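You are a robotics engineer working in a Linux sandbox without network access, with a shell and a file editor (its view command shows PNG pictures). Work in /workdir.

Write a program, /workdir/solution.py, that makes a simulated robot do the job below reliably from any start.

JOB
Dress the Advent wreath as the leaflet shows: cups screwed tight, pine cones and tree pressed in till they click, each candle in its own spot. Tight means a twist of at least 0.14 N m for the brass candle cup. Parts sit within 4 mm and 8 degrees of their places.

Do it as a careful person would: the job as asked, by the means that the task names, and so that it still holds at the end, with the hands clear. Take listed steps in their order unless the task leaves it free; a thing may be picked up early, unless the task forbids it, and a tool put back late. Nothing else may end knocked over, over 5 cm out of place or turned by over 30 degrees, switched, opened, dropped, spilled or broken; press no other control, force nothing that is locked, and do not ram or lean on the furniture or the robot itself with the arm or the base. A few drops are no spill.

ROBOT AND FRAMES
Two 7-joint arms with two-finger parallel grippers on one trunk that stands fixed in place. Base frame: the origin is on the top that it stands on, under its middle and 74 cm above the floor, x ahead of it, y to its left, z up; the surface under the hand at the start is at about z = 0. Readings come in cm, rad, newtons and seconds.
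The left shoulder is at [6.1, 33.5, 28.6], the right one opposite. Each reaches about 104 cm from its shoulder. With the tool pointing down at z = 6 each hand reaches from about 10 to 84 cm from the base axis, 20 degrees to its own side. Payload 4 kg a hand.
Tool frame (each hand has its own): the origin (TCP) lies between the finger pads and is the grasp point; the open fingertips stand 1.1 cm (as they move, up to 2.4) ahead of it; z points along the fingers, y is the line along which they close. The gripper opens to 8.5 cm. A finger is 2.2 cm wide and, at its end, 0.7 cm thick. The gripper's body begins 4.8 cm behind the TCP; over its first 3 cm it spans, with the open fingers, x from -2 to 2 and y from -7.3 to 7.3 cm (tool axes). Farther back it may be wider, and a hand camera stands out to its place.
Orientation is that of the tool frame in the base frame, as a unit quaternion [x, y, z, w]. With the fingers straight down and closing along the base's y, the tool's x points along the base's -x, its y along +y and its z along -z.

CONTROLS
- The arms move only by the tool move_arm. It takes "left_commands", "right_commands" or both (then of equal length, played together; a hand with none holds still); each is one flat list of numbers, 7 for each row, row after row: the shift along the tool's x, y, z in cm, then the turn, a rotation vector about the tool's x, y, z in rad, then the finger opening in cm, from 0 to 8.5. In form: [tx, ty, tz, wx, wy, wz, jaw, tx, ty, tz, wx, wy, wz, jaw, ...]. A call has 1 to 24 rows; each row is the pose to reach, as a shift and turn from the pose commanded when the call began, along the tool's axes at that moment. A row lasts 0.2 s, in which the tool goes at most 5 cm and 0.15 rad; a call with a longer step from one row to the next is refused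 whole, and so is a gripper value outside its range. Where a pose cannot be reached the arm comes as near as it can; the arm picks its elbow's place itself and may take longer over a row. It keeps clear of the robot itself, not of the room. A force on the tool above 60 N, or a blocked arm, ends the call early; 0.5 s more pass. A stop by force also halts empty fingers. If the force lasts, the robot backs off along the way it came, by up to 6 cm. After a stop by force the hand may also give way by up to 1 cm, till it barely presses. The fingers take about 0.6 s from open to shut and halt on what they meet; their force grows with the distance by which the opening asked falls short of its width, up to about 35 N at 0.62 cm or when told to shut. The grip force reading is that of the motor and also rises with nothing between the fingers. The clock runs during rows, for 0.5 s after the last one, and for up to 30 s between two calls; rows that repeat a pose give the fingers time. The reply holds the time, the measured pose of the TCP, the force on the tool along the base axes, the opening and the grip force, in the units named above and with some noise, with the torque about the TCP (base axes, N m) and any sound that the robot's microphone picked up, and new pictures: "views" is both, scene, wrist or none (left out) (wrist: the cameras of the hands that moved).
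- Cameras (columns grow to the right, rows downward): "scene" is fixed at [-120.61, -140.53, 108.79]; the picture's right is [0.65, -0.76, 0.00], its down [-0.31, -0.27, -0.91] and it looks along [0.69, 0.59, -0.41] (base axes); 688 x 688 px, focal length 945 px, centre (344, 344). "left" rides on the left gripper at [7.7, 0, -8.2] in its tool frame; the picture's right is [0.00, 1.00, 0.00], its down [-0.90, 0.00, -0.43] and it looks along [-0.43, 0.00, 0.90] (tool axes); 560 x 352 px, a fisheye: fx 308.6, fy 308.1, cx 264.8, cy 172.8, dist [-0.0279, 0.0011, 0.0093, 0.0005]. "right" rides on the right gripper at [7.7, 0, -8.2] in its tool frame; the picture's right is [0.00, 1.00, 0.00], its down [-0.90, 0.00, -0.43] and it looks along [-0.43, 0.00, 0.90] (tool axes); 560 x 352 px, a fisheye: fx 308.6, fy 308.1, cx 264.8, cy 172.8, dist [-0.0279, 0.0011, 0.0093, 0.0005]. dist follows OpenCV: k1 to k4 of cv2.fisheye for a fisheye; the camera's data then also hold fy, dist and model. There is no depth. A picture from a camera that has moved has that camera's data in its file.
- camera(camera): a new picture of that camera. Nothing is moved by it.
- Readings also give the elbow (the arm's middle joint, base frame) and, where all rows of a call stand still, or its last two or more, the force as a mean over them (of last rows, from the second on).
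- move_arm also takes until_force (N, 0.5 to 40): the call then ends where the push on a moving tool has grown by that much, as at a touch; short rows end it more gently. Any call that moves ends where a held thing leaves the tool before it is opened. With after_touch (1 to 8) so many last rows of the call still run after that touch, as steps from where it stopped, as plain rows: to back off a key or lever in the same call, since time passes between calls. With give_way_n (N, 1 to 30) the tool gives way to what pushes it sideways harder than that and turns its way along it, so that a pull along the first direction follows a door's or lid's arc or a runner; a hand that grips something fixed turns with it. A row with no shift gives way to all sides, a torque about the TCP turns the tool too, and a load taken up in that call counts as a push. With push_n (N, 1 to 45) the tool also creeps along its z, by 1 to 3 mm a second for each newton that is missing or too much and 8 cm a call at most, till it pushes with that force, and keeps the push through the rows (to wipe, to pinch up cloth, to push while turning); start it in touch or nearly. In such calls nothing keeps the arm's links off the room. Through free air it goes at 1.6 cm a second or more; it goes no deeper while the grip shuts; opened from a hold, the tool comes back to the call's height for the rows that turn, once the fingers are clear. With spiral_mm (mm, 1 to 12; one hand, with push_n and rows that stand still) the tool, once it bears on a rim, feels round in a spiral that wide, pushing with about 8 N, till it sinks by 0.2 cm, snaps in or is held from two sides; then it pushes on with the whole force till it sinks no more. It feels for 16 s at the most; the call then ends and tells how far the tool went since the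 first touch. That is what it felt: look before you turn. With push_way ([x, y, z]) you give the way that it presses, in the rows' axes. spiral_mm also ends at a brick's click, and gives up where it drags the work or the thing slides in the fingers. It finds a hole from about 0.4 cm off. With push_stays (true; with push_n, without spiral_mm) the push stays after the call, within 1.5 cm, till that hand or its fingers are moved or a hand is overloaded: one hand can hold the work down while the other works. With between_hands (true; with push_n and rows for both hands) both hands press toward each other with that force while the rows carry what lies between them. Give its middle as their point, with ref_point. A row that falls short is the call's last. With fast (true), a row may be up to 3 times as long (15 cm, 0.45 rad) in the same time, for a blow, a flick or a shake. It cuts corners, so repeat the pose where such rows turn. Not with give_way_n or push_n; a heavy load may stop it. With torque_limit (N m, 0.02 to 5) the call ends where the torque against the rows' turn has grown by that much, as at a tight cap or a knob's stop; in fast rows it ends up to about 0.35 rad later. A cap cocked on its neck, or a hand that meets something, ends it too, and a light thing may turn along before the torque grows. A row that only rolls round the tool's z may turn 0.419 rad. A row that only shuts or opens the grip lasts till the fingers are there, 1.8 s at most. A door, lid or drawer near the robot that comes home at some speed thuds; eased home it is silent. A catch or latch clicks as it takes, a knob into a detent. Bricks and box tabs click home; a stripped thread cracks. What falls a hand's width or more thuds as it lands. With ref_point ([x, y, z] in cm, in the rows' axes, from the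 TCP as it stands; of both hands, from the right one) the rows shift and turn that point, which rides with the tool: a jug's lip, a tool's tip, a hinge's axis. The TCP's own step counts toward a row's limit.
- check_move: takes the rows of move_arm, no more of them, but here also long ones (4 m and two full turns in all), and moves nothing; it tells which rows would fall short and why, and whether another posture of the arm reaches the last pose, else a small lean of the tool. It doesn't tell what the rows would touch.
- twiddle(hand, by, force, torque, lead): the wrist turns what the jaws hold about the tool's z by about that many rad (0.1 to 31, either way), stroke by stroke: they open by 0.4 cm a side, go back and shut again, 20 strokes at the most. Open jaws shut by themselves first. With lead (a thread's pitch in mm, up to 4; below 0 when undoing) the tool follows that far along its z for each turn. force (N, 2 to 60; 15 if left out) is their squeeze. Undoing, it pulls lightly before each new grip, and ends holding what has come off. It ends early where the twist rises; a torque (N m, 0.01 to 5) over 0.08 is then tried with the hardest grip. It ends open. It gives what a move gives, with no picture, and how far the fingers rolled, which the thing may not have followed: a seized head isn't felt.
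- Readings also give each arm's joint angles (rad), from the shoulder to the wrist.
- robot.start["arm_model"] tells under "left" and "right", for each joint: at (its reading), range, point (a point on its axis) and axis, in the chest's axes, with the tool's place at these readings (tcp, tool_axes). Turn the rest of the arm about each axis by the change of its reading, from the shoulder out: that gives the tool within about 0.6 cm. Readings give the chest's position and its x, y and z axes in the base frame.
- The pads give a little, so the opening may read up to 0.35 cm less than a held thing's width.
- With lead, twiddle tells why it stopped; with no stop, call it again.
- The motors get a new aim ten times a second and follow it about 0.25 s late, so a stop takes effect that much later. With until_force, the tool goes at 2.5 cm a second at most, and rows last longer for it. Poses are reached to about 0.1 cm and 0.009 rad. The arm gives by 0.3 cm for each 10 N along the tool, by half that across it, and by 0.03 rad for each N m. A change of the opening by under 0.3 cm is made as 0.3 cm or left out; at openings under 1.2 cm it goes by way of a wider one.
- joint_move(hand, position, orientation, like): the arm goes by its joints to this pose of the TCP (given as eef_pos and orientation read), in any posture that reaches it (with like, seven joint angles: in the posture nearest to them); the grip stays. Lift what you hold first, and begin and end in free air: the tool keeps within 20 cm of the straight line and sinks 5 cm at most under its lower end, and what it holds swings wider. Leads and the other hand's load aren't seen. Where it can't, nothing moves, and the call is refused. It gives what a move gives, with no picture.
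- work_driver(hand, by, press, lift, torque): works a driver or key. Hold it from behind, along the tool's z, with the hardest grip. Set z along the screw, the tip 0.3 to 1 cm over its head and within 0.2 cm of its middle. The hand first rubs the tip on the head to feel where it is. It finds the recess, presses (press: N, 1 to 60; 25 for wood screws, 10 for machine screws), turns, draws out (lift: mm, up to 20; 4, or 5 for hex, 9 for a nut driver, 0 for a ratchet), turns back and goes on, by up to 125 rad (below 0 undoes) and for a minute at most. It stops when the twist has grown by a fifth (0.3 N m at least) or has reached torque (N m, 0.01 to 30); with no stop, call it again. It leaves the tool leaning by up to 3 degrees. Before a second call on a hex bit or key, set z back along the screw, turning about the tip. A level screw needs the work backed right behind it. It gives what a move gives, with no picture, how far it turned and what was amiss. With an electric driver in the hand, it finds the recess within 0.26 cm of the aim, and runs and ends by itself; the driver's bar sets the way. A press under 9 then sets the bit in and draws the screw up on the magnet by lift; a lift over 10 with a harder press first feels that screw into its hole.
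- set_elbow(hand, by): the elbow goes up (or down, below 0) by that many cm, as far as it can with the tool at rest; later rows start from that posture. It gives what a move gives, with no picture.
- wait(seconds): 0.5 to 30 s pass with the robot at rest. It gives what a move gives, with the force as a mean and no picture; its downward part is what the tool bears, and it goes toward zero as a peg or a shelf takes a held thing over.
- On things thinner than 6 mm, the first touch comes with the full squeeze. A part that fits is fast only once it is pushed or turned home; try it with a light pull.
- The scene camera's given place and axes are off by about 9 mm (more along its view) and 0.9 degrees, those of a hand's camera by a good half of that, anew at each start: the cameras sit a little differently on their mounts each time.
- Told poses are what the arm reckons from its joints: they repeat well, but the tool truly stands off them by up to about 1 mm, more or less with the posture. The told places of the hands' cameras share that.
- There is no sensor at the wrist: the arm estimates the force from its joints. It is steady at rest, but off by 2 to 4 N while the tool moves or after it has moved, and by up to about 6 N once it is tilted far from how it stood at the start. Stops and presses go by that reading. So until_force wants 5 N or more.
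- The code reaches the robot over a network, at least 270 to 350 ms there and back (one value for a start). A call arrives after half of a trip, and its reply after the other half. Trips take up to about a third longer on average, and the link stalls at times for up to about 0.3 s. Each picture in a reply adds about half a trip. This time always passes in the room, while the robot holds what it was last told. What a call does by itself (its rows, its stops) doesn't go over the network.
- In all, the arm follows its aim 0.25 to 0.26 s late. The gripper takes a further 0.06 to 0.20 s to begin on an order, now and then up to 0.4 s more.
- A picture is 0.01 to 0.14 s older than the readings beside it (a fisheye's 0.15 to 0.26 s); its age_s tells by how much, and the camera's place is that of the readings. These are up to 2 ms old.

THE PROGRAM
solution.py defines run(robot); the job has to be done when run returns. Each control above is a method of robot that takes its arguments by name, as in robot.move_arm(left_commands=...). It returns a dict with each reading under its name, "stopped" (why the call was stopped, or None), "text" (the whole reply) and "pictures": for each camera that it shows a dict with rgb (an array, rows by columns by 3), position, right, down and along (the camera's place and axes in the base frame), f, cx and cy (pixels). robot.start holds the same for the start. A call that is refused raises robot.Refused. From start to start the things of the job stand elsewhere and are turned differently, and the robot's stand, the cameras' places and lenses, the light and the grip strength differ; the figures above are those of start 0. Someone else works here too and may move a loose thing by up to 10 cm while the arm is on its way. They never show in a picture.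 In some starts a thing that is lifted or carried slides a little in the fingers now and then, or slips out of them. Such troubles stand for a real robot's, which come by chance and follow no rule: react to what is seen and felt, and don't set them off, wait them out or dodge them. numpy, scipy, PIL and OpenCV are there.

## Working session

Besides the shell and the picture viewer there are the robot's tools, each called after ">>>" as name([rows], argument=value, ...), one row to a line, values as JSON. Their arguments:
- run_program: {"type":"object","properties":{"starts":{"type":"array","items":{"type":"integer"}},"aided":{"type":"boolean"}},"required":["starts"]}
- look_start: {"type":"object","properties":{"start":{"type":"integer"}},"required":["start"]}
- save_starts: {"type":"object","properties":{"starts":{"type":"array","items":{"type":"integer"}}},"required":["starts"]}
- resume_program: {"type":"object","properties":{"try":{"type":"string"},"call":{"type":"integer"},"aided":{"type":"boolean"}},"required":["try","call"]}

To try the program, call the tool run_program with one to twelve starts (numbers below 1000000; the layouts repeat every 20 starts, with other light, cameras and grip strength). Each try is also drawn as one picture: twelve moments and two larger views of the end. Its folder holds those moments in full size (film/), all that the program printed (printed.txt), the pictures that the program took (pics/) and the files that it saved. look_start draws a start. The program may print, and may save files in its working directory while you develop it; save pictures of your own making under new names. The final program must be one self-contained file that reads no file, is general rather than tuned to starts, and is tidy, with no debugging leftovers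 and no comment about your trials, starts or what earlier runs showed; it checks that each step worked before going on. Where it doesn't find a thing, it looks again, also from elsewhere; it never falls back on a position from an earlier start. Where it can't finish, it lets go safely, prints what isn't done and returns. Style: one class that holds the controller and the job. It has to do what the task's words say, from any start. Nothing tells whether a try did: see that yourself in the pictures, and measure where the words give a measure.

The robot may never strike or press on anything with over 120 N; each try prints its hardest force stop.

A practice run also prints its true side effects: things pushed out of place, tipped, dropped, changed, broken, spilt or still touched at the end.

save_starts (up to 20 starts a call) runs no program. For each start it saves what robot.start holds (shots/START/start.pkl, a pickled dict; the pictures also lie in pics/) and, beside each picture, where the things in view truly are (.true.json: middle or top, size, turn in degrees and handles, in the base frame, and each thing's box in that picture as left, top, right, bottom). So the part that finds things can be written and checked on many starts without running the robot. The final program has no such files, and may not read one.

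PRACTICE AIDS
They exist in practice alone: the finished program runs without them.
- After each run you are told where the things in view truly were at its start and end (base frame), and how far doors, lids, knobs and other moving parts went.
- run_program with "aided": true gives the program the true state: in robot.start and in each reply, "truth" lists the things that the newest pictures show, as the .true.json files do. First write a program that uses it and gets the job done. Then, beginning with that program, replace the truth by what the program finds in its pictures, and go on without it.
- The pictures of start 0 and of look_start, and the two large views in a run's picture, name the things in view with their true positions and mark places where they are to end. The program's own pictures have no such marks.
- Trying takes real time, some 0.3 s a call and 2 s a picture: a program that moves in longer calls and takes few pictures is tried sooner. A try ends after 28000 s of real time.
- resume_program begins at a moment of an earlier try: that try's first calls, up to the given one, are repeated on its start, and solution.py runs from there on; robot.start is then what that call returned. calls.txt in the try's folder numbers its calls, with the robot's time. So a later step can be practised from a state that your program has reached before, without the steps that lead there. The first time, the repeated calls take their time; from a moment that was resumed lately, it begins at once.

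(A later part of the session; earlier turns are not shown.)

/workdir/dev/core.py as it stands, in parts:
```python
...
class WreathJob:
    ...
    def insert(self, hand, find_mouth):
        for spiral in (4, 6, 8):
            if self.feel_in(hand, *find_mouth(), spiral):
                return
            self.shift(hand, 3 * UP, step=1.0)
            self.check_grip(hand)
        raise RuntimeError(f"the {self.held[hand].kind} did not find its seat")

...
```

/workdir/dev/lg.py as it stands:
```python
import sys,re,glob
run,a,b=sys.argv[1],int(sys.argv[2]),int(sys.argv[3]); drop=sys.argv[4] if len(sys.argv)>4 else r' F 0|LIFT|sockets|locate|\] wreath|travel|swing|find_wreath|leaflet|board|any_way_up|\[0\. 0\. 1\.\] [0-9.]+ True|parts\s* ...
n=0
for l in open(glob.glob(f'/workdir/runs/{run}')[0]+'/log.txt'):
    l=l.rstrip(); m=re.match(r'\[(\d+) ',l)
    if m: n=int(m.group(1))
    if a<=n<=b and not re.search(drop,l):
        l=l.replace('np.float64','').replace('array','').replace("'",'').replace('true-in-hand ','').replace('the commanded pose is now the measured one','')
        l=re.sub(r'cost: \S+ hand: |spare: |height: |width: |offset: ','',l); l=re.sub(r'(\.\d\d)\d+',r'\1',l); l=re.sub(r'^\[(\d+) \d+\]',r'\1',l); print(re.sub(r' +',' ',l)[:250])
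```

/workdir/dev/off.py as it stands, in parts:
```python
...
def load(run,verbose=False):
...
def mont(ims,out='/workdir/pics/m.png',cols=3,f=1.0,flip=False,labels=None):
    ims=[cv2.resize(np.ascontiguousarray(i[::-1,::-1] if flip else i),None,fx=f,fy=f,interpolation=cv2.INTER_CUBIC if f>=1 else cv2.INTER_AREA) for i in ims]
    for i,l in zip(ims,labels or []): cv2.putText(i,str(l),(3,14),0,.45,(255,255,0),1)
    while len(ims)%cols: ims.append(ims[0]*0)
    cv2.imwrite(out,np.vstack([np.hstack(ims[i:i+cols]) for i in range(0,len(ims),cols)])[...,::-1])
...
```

```bash
cd /workdir && D=' F 0|LIFT|sockets|locate|\] wreath|swing|find_wreath|leaflet|board|any_way_up|^      |parts\s*$|held|stopovers'; f() { python3 dev/lg.py $1 $2 $3 "$D$4" | sed 's/examined cone.*/ex/; s/plan cone//; s/ move_arm stopped in row//; s/feel_in:[0-9]*//' | grep -v ' ex$' | cut -c1-150; }; f 025_start57 454 990 '|travel'; f 025_start57 1042 1056; echo; f 025_start46 584 680 '|travel'
cat > /tmp/x2.py <<'E'
import sys,re; sys.path.insert(0,'/workdir/dev')
from off import *
ims=[]
for a in sys.argv[1:]:
    run,calls=a.split(':'); J,V=load(run)
    for c in calls.split(','): ims.append([v for v in V if v.call<=int(c)][-1].rgb)
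mont(ims,cols=3,f=.9)
E
python3 /tmp/x2.py 025_start57:920,1042 025_start46:612 025_start44:424,1440 025_start46:1010
```

```text
454 ways clear_away -8.5 drag -8.0
454 drag cone [38.54 -5.34 5.31] [-0.77 0.64 0. ]
478 ways pick -3.7 clear_away -5.0 turn_over -2.3 drag -8.0
478  [37.38 -1.89 2.38] [ 0.15 -0.84 0.53] {right, 3.1, 2.73, risk: 1.89, [0.57, -3.19, 3.91, 1.75, -0.26], 1.8, merit: -0.82, goal: (([ 34.98, -26.7 
487 gripped 2.91 at [37.93 -5.09 6.29 1.75 -0.26]
489 LOST cone
489 TROUBLE a part slipped out of the right hand
531 STEP (cone, 180)
547 ways drag -8.0
547 drag cone [35.9 -1.95 5.26] [ 0.77 -0.64 0. ]
571 ways clear_away -6.8 drag -8.0
571  [38.93 -0.55 3.75] [-0.69 -0.72 -0.04] {left, 3.1, 5.62, risk: 2.93, [-1.94, -2.02, 1.5, -0.77, 0.0], 1.8, merit: -1.81, goal: None}
590 gripped 5.61 at [36.86 -2.53 5.25 -0.77 0. ]
622 ways clear_away -5.0 drag -8.0
622  [ 50.32 -19.5 2.12] [-0.79 -0.57 -0.22] {right, 3.1, 2.87, risk: 0.13, [-2.45, -1.76, 0.75, 0.37, 0.0], 1.8, merit: 3.06, goal: None}
631 gripped 3.13 at [ 47.89 -21.31 2.87 0.37 0. ]
653 ways pick -3.4 clear_away -5.0 turn_over -1.0 drag -8.0
653  [ 50.68 -39.74 2.07] [ 0.07 0.97 -0.22] {right, 3.1, 2.86, risk: 0.79, [0.31, 4.25, 0.56, 1.5, 0.79], 1.8, merit: 0.51, goal: (([35.06, 23.05, 0.
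664 gripped 3.07 at [ 50.97 -35.81 2.64 1.5 0.79]
672 view 121  err [ 0.17 0.01 -0.33] tilt 13 vs 0 gap 3.07 BIG
677 touch [35.09 23.09 1.42] [35.06 23.05 1.8 ] [-0.4, 1.7, 1.1]
678 press 10 {spiral_mm: 4} [35.55 22.35 4.57] [-1.3, 2.0, -0.2]
700 ways pick 0.7
700  [35.08 22.5 1.45] [-0.06 0.36 0.93] {left, 3.1, 2.86, risk: 0.16, [-0.25, 1.5, 4.27, 1.74, 0.26], 1.8, merit: 0.73, goal: (([37.84, -3.68, 1.8 ])
710 gripped 3.16 at [34.81 24.07 5.72 1.74 0.26]
716 view 127 sight_seat:1264 err [-0.13 0.04 0.26] tilt 6 vs 0 gap 3.13 BIG
718 view 128  err [-0.07 0.07 0.15] tilt 6 vs 0 gap 3.13
720 touch [37.81 -3.6 2.52] [37.79 -3.62 2.4 ] [1.0, 0.6, 1.2]
721 press 10 {spiral_mm: 4} [37.88 -4.11 6.31] [0.8, 0.9, 0.5]
726 view 129 sight_seat:1264 err [ 0.1 0.05 -0.09] tilt 18 vs 0 gap 3.04
728 view 130  err [ 0.17 0.02 -0.34] tilt 15 vs 1 gap 3.04 BIG
730 touch [37.72 -3.55 1.62] [37.81 -3.62 2.4 ] [0.3, 0.3, 0.3]
731 press 17 {} [37.87 -3.71 6.21] [0.6, 1.7, 14.7]
739 TROUBLE the cone did not click
778 STEP (cone, 0)
794 ways clear_away -8.0 drag -8.0
794  [38.34 -2.66 2.57] [ 0.23 -0.85 0.47] {right, 3.1, 3.89, risk: 3.73, [0.71, -2.97, 3.7, 0.0, 0.0], 1.8, merit: -2.96, goal: None}
804 gripped 4.0 at [38.84 -5.69 6.27 0. 0. ]
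805 LOST cone
805 TROUBLE a part slipped out of the right hand
851 STEP (cone, 0)
867 ways clear_away -8.7 drag -8.0
867 drag cone [39.17 -6. 5.69] [-0.17 0.98 0. ]
891 ways drag -8.0
891 drag cone [39.31 -5.94 5.61] [-0.17 0.98 0. ]
915 ways clear_away -7.1 drag -8.0
915  [37.69 -3.35 2.22] [ 0.45 -0.69 0.57] {right, 3.1, 3.28, risk: 2.07, [2.06, -2.34, 2.98, -0.21, 0.52], 1.0, merit: -2.06, goal: None}
921 TROUBLE the hand met something on its way to the cone
963 STEP (cone, 0)
979 ways clear_away -7.9 drag -8.0
979  [37.7 -3.39 2.19] [ 0.44 -0.69 0.58] {right, 3.1, 3.27, risk: 2.15, [2.04, -2.33, 3.01, 2.93, -0.52], 1.0, merit: -2.9, goal: None}
984 TROUBLE the hand met something on its way to the cone
1042 ways clear_away -8.0 drag -8.0
1042 drag cone [39.34 -5.92 5.58] [-0.5 0.87 0. ]
1042 travel right [39.34 -5.92 11.08 0.79 0. ] height 18.52 score 1.8
1051 travel right [39.41 -6.91 18.42 -1.3 -0.1 ] height 18.42 score 1.8
1056 travel right [40.25 -4.2 18.42 0.7 -0.1 ] height 18.42 score 1.8

584 ways drag -8.0
584 drag cone [33.71 13.85 5.25] [-0.17 -0.98 0. ]
608 ways clear_away -6.3 drag -8.0
608  [30.82 13.24 4.54] [ 0.98 -0.04 -0.22] {left, 3.1, 5.6, risk: 2.44, [2.74, 0.16, 0.33, 1.53, 0.26], 1.8, merit: -1.31, goal: None}
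613 TROUBLE the hand met something on its way to the cone
651 STEP (cone, 270)
671 ways clear_away -6.3 drag -8.0
671  [30.82 13.24 4.46] [ 0.98 -0.04 -0.21] {left, 3.1, 5.6, risk: 2.3, [2.75, 0.16, 0.35, 4.67, -0.26], 1.8, merit: -1.3, goal: None}
678 TROUBLE the hand met something on its way to the cone
```

View /workdir/pics/m.png

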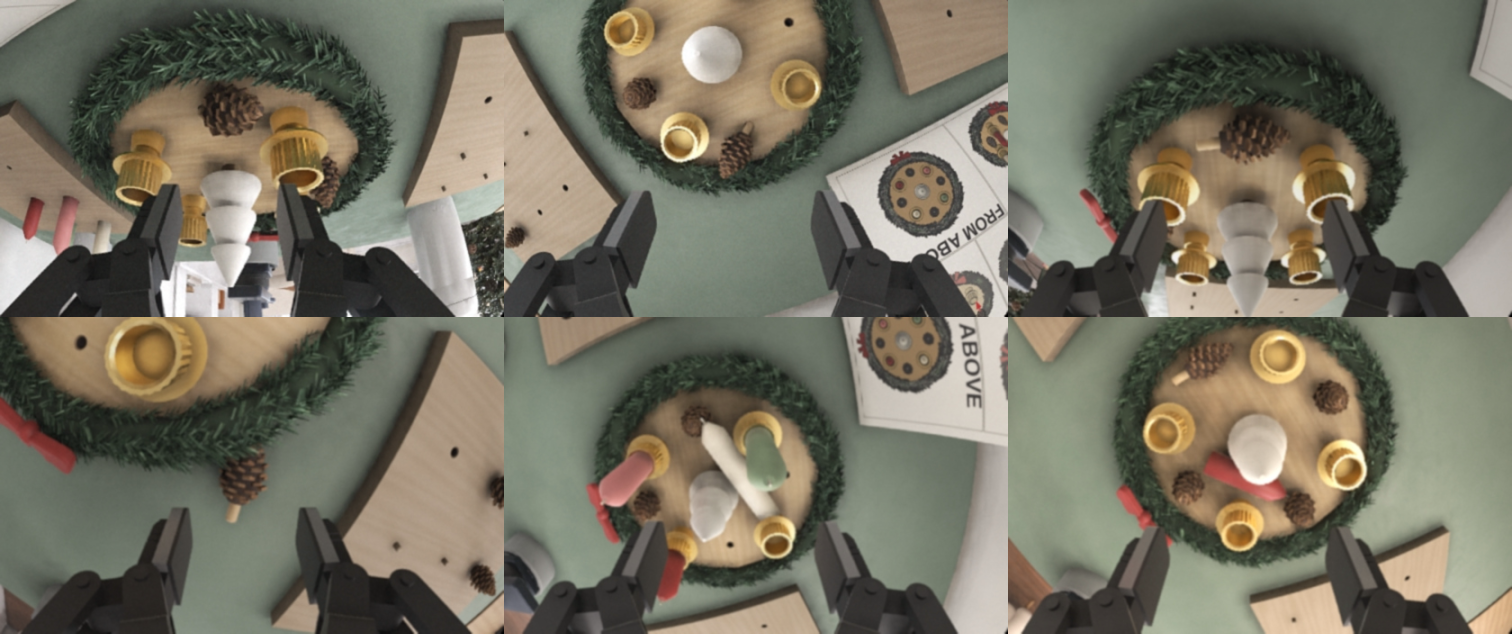

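```bash
cd /workdir && wc -l dev/core.py && cat mk && sed -n 1,420p dev/core.py
```

```text
1426 dev/core.py
#!/bin/bash
cd /workdir; cat dev/core.py > solution.py
for f in "$@"; do cat dev/$f.py >> solution.py; done
python3 -m py_compile solution.py
"""Dress the Advent wreath: cups screwed on, tree and cones clicked in, candles set in their cups.

Lengths are in cm and angles in rad. A pose is x, y, z, yaw, tilt. A part is a turned shape with a foot and an axis.
"""
from collections import Counter
from contextlib import suppress
from functools import lru_cache
from itertools import product
from types import SimpleNamespace

import cv2
import numpy as np
from scipy import ndimage
from scipy.optimize import least_squares
from scipy.spatial import cKDTree
from scipy.spatial.transform import Rotation

HANDS = ("left", "right")
UP = np.array([0.0, 0.0, 1.0])
TWISTS = np.eye(6)

# The leaflet's steps: the part, and its place in degrees anticlockwise from the bow (None is the middle).
STEPS = [("cup", 45), ("cup", 135), ("cup", 315), ("cup", 225), ("tree", None),
         ("cone", 90), ("cone", 180), ("cone", 0), ("cone", 270),
         ("red", 45), ("pink", 315), ("green", 225), ("cream", 135)]
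TIGHT = .25

BOARD_TOP, PLATE_TOP, RING = 1.8, 2.4, 7.2
CANDLES = {"red": 7.5, "pink": 9.0, "green": 10.5, "cream": 12.0}
# Height above the part's foot, and radius there.
OUTLINE = {
    "cup": [(0, .87), (1.25, .87), (1.25, 2.1), (1.42, 2.1), (1.42, 1.48), (3.4, 1.48)],
    "cone": [(0, .3), (1.4, .3), (1.4, .65), (2.0, 1.16), (2.8, 1.43), (3.6, 1.33), (4.4, 1.03), (5.2, .59), (5.6, .3)],
    "tree": [(0, .35), (1.4, .35), (1.4, .8), (3.1, .8), (3.1, 2.42), (5.8, 1.3), (5.8, 1.96), (8.5, .9), (8.5, 1.45),
             (11.0, .2)],
    **{name: [(0, 1.1), (tall - 1.15, 1.1), (tall, .28)] for name, tall in CANDLES.items()},
}
# The parts that stand on a peg, and the height up to which they are bare wood.
PEGGED = {"cone": 1.2, "tree": 2.8}
FIR = [(2.4, 10.3), (3.6, 10.5), (4.2, 11.1), (4.35, 11.7), (3.9, 12.5), (2.9, 13.1), (0, 13.2)]
# Heights above its foot at which a part can be held, best first, and how far the fingertips go past them at most.
GRIPS = {"cup": ((2.6, 1.35), .9), "cone": ((3.1,), 1.0), "tree": ((8.5, 5.8, 3.1), 1.2),
         **{name: ((tall - 2.6, tall / 2, tall - 4.5, 2.5), 1.4) for name, tall in CANDLES.items()}}
# Height of a part's foot where it meets the mouth of its seat, where it is surely in, and where it is home.
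MOUTH = {"cup": 4.5, "cone": PLATE_TOP, "tree": PLATE_TOP, **dict.fromkeys(CANDLES, 7.0)}
ENTERED = {"cup": 4.3, "cone": 1.8, "tree": 1.8, **dict.fromkeys(CANDLES, 6.4)}
HOME = {"cup": 3.6, "cone": 1.0, "tree": 1.0, **dict.fromkeys(CANDLES, 5.0)}
# How deep a part stands in the board that it comes on.
SOCKET = {"cup": 0, "cone": 1.4, "tree": 1.4, **dict.fromkeys(CANDLES, 1.6)}
# The leans from upright at which a part stays as it is put down on a flat top.
RESTS = {"cup": (0, .77, 1.9), "cone": (), "tree": (1.8,), **dict.fromkeys(CANDLES, (0, np.pi / 2))}

# Tints relative to the table's: least brightness, a dim and a bright sample, and the spread in hue.
COLOURS = {
    "table": (-.6, (-.1, 0, 0), (.3, .02, -.02), (.022, .018)),
    "board": (-.45, (0, .21, .055), (.45, .17, .015), (.018, .018)),
    "plate": (-.4, (0, .24, .13), (.6, .17, .07), (.02, .028)),
    "fir": (-1.4, (-.6, -.065, .06), (-.25, -.03, .03), (.04, .035)),
    "dark": (-1.6, (-1, .10, -.087), (-.3, .10, -.085), (.025, .03)),
    "tree": (-.25, (0, .125, -.05), (.8, .09, -.10), (.018, .022)),
    "cup": (-1.1, (-.4, .37, .5), (.5, .18, .2), (.06, .12)),
    "cone": (-1.5, (-1.3, .26, .04), (-.25, .32, .12), (.032, .035)),
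    "red": (-1.1, (-.3, .82, -.045), (0, .75, -.06), (.11, .03)),
    "pink": (-.7, (0, .5, -.06), (.45, .37, -.085), (.04, .025)),
    "green": (-.7, (-.1, .005, .102), (.35, -.005, .06), (.022, .022)),
    "cream": (-.5, (0, .163, .03), (.65, .105, -.05), (.017, .02)),
}
MISTAKEN_FOR = {"tree": "cream", "cream": "tree", "red": "pink"}
# Poses in which the left hand waits, and from which it sees its half of the table; the right hand's are mirrored.
PARK = (25, 46, 33, .6, 0)
SURVEY = [(29, 33, 30, 0, -.35), (31, 43, 30, 1.3, -.15), (43, 41, 30, .2, -.4), (43, 15, 30, -.3, -.35),
          (27, 17, 30, -.5, -.1), (26, 24, 30, -1.6, -.25)]
GRID = np.moveaxis(np.mgrid[0:78, -68:76, 0:1][..., 0], 0, -1).astype(float)


def wrap(angle):
    return (angle + np.pi) % (2 * np.pi) - np.pi


def heading(angle):
    return np.array([np.cos(angle), np.sin(angle), 0.0])


def leaning(yaw, lean):
    return np.cos(lean) * UP + np.sin(lean) * heading(yaw)


def above(pose, height):
    return pose + (0, 0, height, 0, 0)


def tool_axes(yaw, tilt):
    """The camera side faces yaw, the fingers close level, and the wrist leans to the camera side by tilt."""
    return np.stack([leaning(yaw, tilt + np.pi / 2), -heading(yaw + np.pi / 2), -leaning(yaw, tilt)], axis=1)


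def frame_of(pose):
    return pose[:3], tool_axes(*pose[3:])


def across(axis):
    return np.linalg.svd(np.reshape(axis, (1, 3)))[2][1:]


def circle(axis, count):
    turn = np.linspace(0, 2 * np.pi, count, endpoint=False)
    return np.c_[np.cos(turn), np.sin(turn)] @ across(axis)


def surface(outline, foot, axis=UP, step=.7):
    """Points on a turned shape."""
    return np.vstack([foot + h * axis + r * circle(axis, 4 + int(2 * np.pi * r / step))
                      for a, b in zip(outline, outline[1:])
                      for h, r in np.linspace(a, b, 2 + int(np.hypot(*np.subtract(a, b)) / step))])


def new_part(kind, foot, axis=UP, sunk=0):
    return SimpleNamespace(kind=kind, foot=foot, axis=axis, sunk=sunk, step=None, score=0, examined=False)


def middle_of(part):
    return part.foot + OUTLINE[part.kind][-1][0] / 2 * part.axis


def lean_of(part):
    return np.arccos(np.clip(part.axis[2], -1, 1))


def rings(part):
    """Circles round the part, from where it comes out of its hole to its top."""
    outline = OUTLINE[part.kind]
    dense = np.vstack([np.linspace(a, b, 2 + int((b[0] - a[0]) / 1.2)) for a, b in zip(outline, outline[1:])])
    dense = dense[dense[:, 0] > part.sunk - .01]
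    return part.foot + dense[:, :1, None] * part.axis + dense[:, 1:, None] * circle(part.axis, 36)


def resting_foot(kind, axis, spot):
    """Where a part's foot is when it rests with its middle over a spot."""
    part = new_part(kind, np.zeros(3), axis)
    return spot - np.r_[middle_of(part)[:2], rings(part)[..., 2].min()]


def fingertip(gap):
    return np.sqrt(32.7 - (gap / 2 - .5) ** 2) - 3.2


def hand_boxes(gap):
    """The fingers, the gripper, the wrist and the camera as boxes in the tool frame, mirrored to y > 0."""
    y, tip = gap / 2, fingertip(gap)
    return np.array([[(-1.1, y, tip - 3.8), (1.1, y + .75, tip)],
                     [(-.8, y, tip - 3.8), (.8, y + 1.4, tip - .6)],
                     [(-1.95, y, tip - 5.3), (1.95, y + 1.4, tip - 3.8)],
                     [(-1.4, y, tip - 5.7), (1.4, y + 3.15, tip - 4.4)],
                     [(-2, 1.5, -4.8), (2, min(y + 4.0, 7.3), tip - 5.5)],
                     [(-2, 0, -7.8), (2, min(y + 4.5, 7.3), -4.6)],
                     [(-3.8, 0, -14), (3.8, 4.5, -7.8)],
                     [(-4.7, 0, -35), (4.7, 4.7, -14)],
                     [(3.8, 0, -13), (10.5, 2.6, -7.2)],
                     [(0, 0, -18), (8, 4.6, -14)]])


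def box_distance(points, boxes):
    points = np.c_[points[:, 0], np.abs(points[:, 1]), points[:, 2]][:, None]
    out = np.maximum(boxes[:, 0] - points, points - boxes[:, 1])
    return (np.linalg.norm(np.maximum(out, 0), axis=2) + np.minimum(out.max(axis=2), 0)).min(initial=9.0)


@lru_cache(maxsize=None)
def leaning_shape(kind, lean):
    return surface(OUTLINE[kind], np.zeros(3), leaning(0, lean), .25)


@lru_cache(maxsize=None)
def pinch(kind, lean, height, past, yaw, tilt):
    """The TCP, the width and the risk of a pinch on a part that leans toward x, or None if it would not hold."""
    axes, aim = tool_axes(yaw, tilt), height * leaning(0, lean)
    points = (leaning_shape(kind, lean) - aim) @ axes
    inset = np.minimum(1.1 - np.abs(points[:, 0]), past - points[:, 2])
    within, y = inset > .25, points[:, 1]
    if within.sum() < 10 or np.ptp(y[inset > -.2]) > min(np.ptp(y[within]) + .2, 6.2):
        return None
    low, high = y[within].min(), y[within].max()
    one, other = within & (y < low + .04), within & (y > high - .04)
    tcp, width = np.array([0, (low + high) / 2, past - fingertip(high - low)]), high - low
    slant = cKDTree(points[one, ::2]).query(points[other, ::2])[0].min() / width
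    if slant > .45 or box_distance(points - tcp, hand_boxes(width + .3)) < 0:
        return None
    shallow = max(0, .85 - min(inset[one].max(), inset[other].max()))
    return aim + axes @ tcp, width, 4 * slant + 5 * shallow + .6 * max(0, width - 3)


def tilt_cost(tilt):
    return .2 * (abs(tilt) > .01) + abs(tilt) + .5 * tilt ** 2


def seen_from(place, points):
    """How far points lie ahead of and beside a place given as x, y, angle."""
    out = points[..., :2] - place[:2]
    return out @ heading(place[2])[:2], out @ heading(place[2] + np.pi / 2)[:2]


def tint(rgb):
    """Brightness, red against green, and green against blue."""
    logs = np.log(rgb + np.float32(10))
    return np.stack([logs.mean(axis=-1), logs[..., 0] - logs[..., 1], logs[..., 1] - logs[..., 2]], axis=-1)


def table_tint(views):
    """The commonest of the greenest tints, which gives a camera's exposure and colour cast."""
    tints = np.vstack([tint(cv2.blur(view.rgb, (4, 4))[::4, ::4]).reshape(-1, 3) for view in views])
    tints = tints[tints[:, 0] > np.median(tints[:, 0]) - .6]
    table = np.median(tints[tints[:, 1] <= np.percentile(tints[:, 1], 20)], axis=0)
    for radius in (.08, .06, .04, .03):
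        table = np.median(tints[np.linalg.norm((tints - table)[:, 1:], axis=1) < radius], axis=0)
    return table.astype(np.float32)


def sample(picture, pixels, border=0):
    flat = pixels.reshape(-1, 2).astype(np.float32)
    rows = np.resize(flat, (len(flat) // 1000 + 1, 1000, 2))
    values = cv2.remap(picture, rows, None, cv2.INTER_LINEAR, borderValue=border)
    return values.reshape(-1, *picture.shape[2:])[:len(flat)].reshape(*pixels.shape[:-1], *picture.shape[2:])


def paint(mask, loops):
    """Fill what lies between each loop of pixels and the next."""
    for a, b in zip(loops, loops[1:]):
        cv2.fillConvexPoly(mask, cv2.convexHull(np.round(np.vstack([a, b]) * 8).astype(np.int32)), 1, shift=3)
    return mask


def best_match(layers, stencils, degrees, allowed=True):
    """The x, y and angle at which stencils best cover their layers of the grid, and how well they do."""
    offsets, angles = np.moveaxis(np.mgrid[-26:27, -26:27], 0, -1), np.radians(degrees)
    scores = allowed * np.array([np.mean([
        cv2.filter2D(np.float32(layer), -1, np.float32(stencil / stencil.sum()), borderType=cv2.BORDER_CONSTANT)
        for layer, stencil in zip(layers, stencils(*seen_from(np.r_[0, 0, angle], offsets)))], axis=0)
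        for angle in angles])
    k, i, j = np.unravel_index(scores.argmax(), scores.shape)
    turn, shift = wrap(angles - angles[k]), GRID[..., :2] - GRID[i, j, :2]
    weight = np.exp((scores - scores.max()) / .015) * (np.abs(turn) < .4)[:, None, None] * (np.abs(shift).max(axis=2) < 4)
    weight /= weight.sum()
    return np.r_[np.einsum("kij,ijx->x", weight, GRID[..., :2]), angles[k] + weight.sum(axis=(1, 2)) @ turn], scores.max()


class WreathJob:
    """The controller and the job. A step that does not work raises RuntimeError."""

    def __init__(self, robot):
        self.robot = robot
        self.now = robot.start
        self.heard = ""
        self.chance = np.random.default_rng(0)
        self.jaw = {hand: 8.5 for hand in HANDS}
        self.aim = {hand: self.measured(hand) for hand in HANDS}
        self.held = {hand: None for hand in HANDS}
        self.mount = {hand: np.zeros(6) for hand in HANDS}
        self.table = {}
        self.calibrated = set()
        self.wreath = self.leaflet = self.bounds = None
        self.boards, self.sockets, self.parts = [], [], []
        self.tried_poses, self.tried_ways = np.zeros((0, 5)), Counter()
        self.arm = {}
        for hand in HANDS:
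            model = robot.start["arm_model"][hand]
            joints = np.array(model["point"] + [model["tcp"]]) + robot.start["chest position"]
            links = np.linalg.norm(np.diff(joints[[1, 3, 5, 7]], axis=0), axis=1)
            self.arm[hand] = SimpleNamespace(shoulder=np.r_[joints[0, :2], joints[1, 2]], links=links,
                                             side=np.sign(joints[0, 1]))
        self.fixtures = np.vstack([
            surface([(0, 5), (4.5, 5), (4.5, 3.8), (10, 3.8)], np.zeros(3), UP, 1.5),
            np.mgrid[-2:9.1:1, -2.5:2.6:1, 10:12.1:2].reshape(3, -1).T,
            surface([(0, 2), (45, 2)], np.array([.5, 0, 12]), leaning(np.pi, .26), 2.0),
            *(surface([(0, 5), (34, 6)], arm.shoulder * (1, 1, 0), UP, 2.5) for arm in self.arm.values())])
        self.surroundings = np.zeros((0, 3))

    def log(self, *words): pass

    # ---------------------------------------------------------------- arms

    def measured(self, hand):
        return np.array(self.now[hand + "_eef_pos"]), Rotation.from_quat(self.now[hand + "_orientation"]).as_matrix()

    def gap(self, hand):
        return self.now[hand + "_finger_gap"]

    def bearing(self, hand, point):
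        out = point[:2] - self.arm[hand].shoulder[:2]
        return np.arctan2(out[1], out[0])

    def wound(self, hand, pose, near):
        """The pose with its yaw within half a turn of this much from the arm's bearing."""
        middle = self.bearing(hand, pose) + near
        return np.r_[pose[:3], middle + wrap(pose[3] - middle), pose[4]]

    def pose(self, hand):
        """The commanded pose, with its yaw wound as the wrist is."""
        place, axes = self.aim[hand]
        pose = np.r_[place, np.arctan2(axes[0, 1], -axes[1, 1]), np.arctan2(-axes[2, 0], -axes[2, 2])]
        return self.wound(hand, pose, -.5 * self.arm[hand].side * self.now[hand + "_joint angles"][6])

    def posture(self, hand, pose):
        """Joint angles with the elbow straight up."""
        arm, axes = self.arm[hand], tool_axes(*pose[3:])
        upper, fore, wrist = arm.links
        out = pose[:3] - wrist * axes[:, 2] - arm.shoulder
        bearing = np.arctan2(out[1], out[0])
        elbow = np.arccos(np.clip((out @ out - upper ** 2 - fore ** 2) / (2 * upper * fore), -1, 1))
        pitch = np.arctan2(np.hypot(*out[:2]), out[2]) - np.arctan2(fore * np.sin(elbow), upper + fore * np.cos(elbow))
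        rest = tool_axes(bearing, pitch + elbow - np.pi).T @ axes
        roll, bend = np.arctan2(-rest[1, 2], -rest[0, 2]), np.arccos(np.clip(rest[2, 2], -1, 1))
        spin = np.arctan2(-rest[2, 1], rest[2, 0])
        return np.array([-arm.side * bearing, pitch, 0, elbow, arm.side * roll, bend, arm.side * spin])

    def frame_at(self, hand, q):
        """The TCP and the tool's axes in such a posture."""
        arm = self.arm[hand]
        bearing, roll, spin = arm.side * q[[0, 4, 6]] * (-1, 1, 1)
        axes = tool_axes(bearing, q[1] + q[3] - np.pi) @ Rotation.from_euler("ZYZ", (roll, -q[5], spin)).as_matrix()
        return arm.shoulder + arm.links @ [leaning(bearing, q[1]), leaning(bearing, q[1] + q[3]), axes[:, 2]], axes

    def reaches(self, hand, pose):
        """Whether a pose is within the joints' ranges, clear of the other, parked hand, and keeps the elbow in."""
        arm = self.arm[hand]
        tips_wrist_camera = pose[:3] + [(0, 0, 0), (0, 0, -25), (10.5, 0, -10)] @ tool_axes(*pose[3:]).T
        if (arm.side * tips_wrist_camera[:, 1] < (-23, -23, -31)).any():
            return False
        q = self.posture(hand, pose)
        elbow_out = -arm.links[0] * np.sin(q[1]) * np.sin(q[0])
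        return abs(q[0]) < 2.4 and .3 < q[3] < 2.43 and abs(q[4]) < 2.2 and .2 < q[5] < 1.95 and abs(q[6]) < 2.95 and elbow_out < 14

    def call(self, control, hand, /, **arguments):
        """Run a control that moves a hand, and keep track of the commanded pose and of sounds."""
        aim, self.aim[hand] = self.aim[hand], self.measured(hand)
        self.now = getattr(self.robot, control)(**arguments)
        self.heard += str(self.now.get("heard") or "")
        followed = (control == "move_arm" and not self.now["stopped"] and "push_n" not in arguments
                    and np.linalg.norm(self.measured(hand)[0] - aim[0]) < .5)
        self.aim[hand] = aim if followed else self.measured(hand)
        return self.now["stopped"]

    def play(self, hand, frames, **options):
        """One move_arm call through these frames, each a place and axes."""
        place, axes = self.aim[hand]
        rows = [[*(axes.T @ (p - place)), *Rotation.from_matrix(axes.T @ a).as_rotvec(), self.jaw[hand]]
                for p, a in frames]
        self.aim[hand] = frames[-1]
        return self.call("move_arm", hand, **{hand + "_commands": np.ravel(rows).tolist()}, **options)

    def between(self, hand, poses, step):
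        """Poses one row apart along the corners given."""
        rows, a = [], poses[0]
        for b in poses[1:]:
            b = self.wound(hand, b, np.clip(a[3] - self.bearing(hand, a), -.06, .06))
            count = max(np.linalg.norm(b[:3] - a[:3]) / step, np.hypot(*(b[3:] - a[3:])) / .12)
            if count > 1e-3:
                rows += list(np.linspace(a, b, int(np.ceil(count)) + 1)[1:])
            a = b
        return rows or [a]

    def move(self, hand, *poses, step=4.0, **options):
        """Go through the poses on straight lines; tells why it stopped, if it did."""
        frames = [frame_of(row) for row in self.between(hand, [self.pose(hand), *poses], step)]
        while frames:
            place, axes = self.aim[hand]
            turn = Rotation.from_matrix(axes.T @ frames[0][1]).as_rotvec()
            count = int(max(np.linalg.norm(frames[0][0] - place) / 4.5, np.linalg.norm(turn) / .14)) + 1
            frames[:0] = [(place + (frames[0][0] - place) * share, axes @ Rotation.from_rotvec(turn * share).as_matrix())
                          for share in np.arange(1, count) / count]
            stopped = self.play(hand, frames[:24], **options)
            if stopped or not self.arrived(hand, frames[:24][-1][0], 3.0):
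                return stopped
            frames = frames[24:]
        return None

    def arrived(self, hand, pose, within=.6):
        return np.linalg.norm(self.measured(hand)[0] - pose[:3]) < within

    def shift(self, hand, by, **options):
        return self.move(hand, self.pose(hand) + np.r_[by, 0, 0], **options)

    def rise_to(self, hand, height):
        if self.pose(hand)[2] < height - .5:
            self.shift(hand, (height - self.pose(hand)[2]) * UP)

    def stay(self, hand, rows=1, jaw=None, **options):
        if jaw is not None:
            self.jaw[hand] = float(np.clip(jaw, 0, 8.5))
        return self.play(hand, [self.aim[hand]] * rows, **options)

    def settle(self, hand, pose):
        """Take out what the arm misses a place by."""
        for _ in range(3):
            miss = pose[:3] - self.measured(hand)[0]
            if np.linalg.norm(miss[:2]) < .035:
                break
            self.shift(hand, miss)

    def press(self, hand, force, rows, **options):
        return self.stay(hand, rows, push_n=force, push_way=(self.aim[hand][1].T @ -UP).tolist(), **options)

    def swing(self, hand, q):
        """Go by the joints to a posture in free air, if there is a way; tells why it stopped, if it did."""
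        place, axes = self.frame_at(hand, q)
        self.log("swing", hand, place)
        with suppress(self.robot.Refused):
            return self.call("joint_move", hand, hand=hand, position=place.tolist(), like=q.tolist(),
                             orientation=Rotation.from_matrix(axes).as_quat().tolist())
        self.log("WRONG refused", hand, q)
        return None

    def arc(self, hand, start, end, step):
        """Postures about so far apart on the way from the hand's pose, or one straight above it, to another."""
        start, end, spin = self.posture(hand, start), self.posture(hand, end), self.now[hand + "_joint angles"][6]
        start[6] = spin + wrap(start[6] - spin)
        return np.linspace(start, end, 2 + int(np.abs((end - start) * (1, 1, 1, 1, .7, .7, .3)).max() / step))

    def cross(self, hand, pose):
        """Go through free air in short swings, which keep the elbow up; tells why it stopped, if it did."""
        for q in self.arc(hand, self.pose(hand), pose, .45)[1:]:
```

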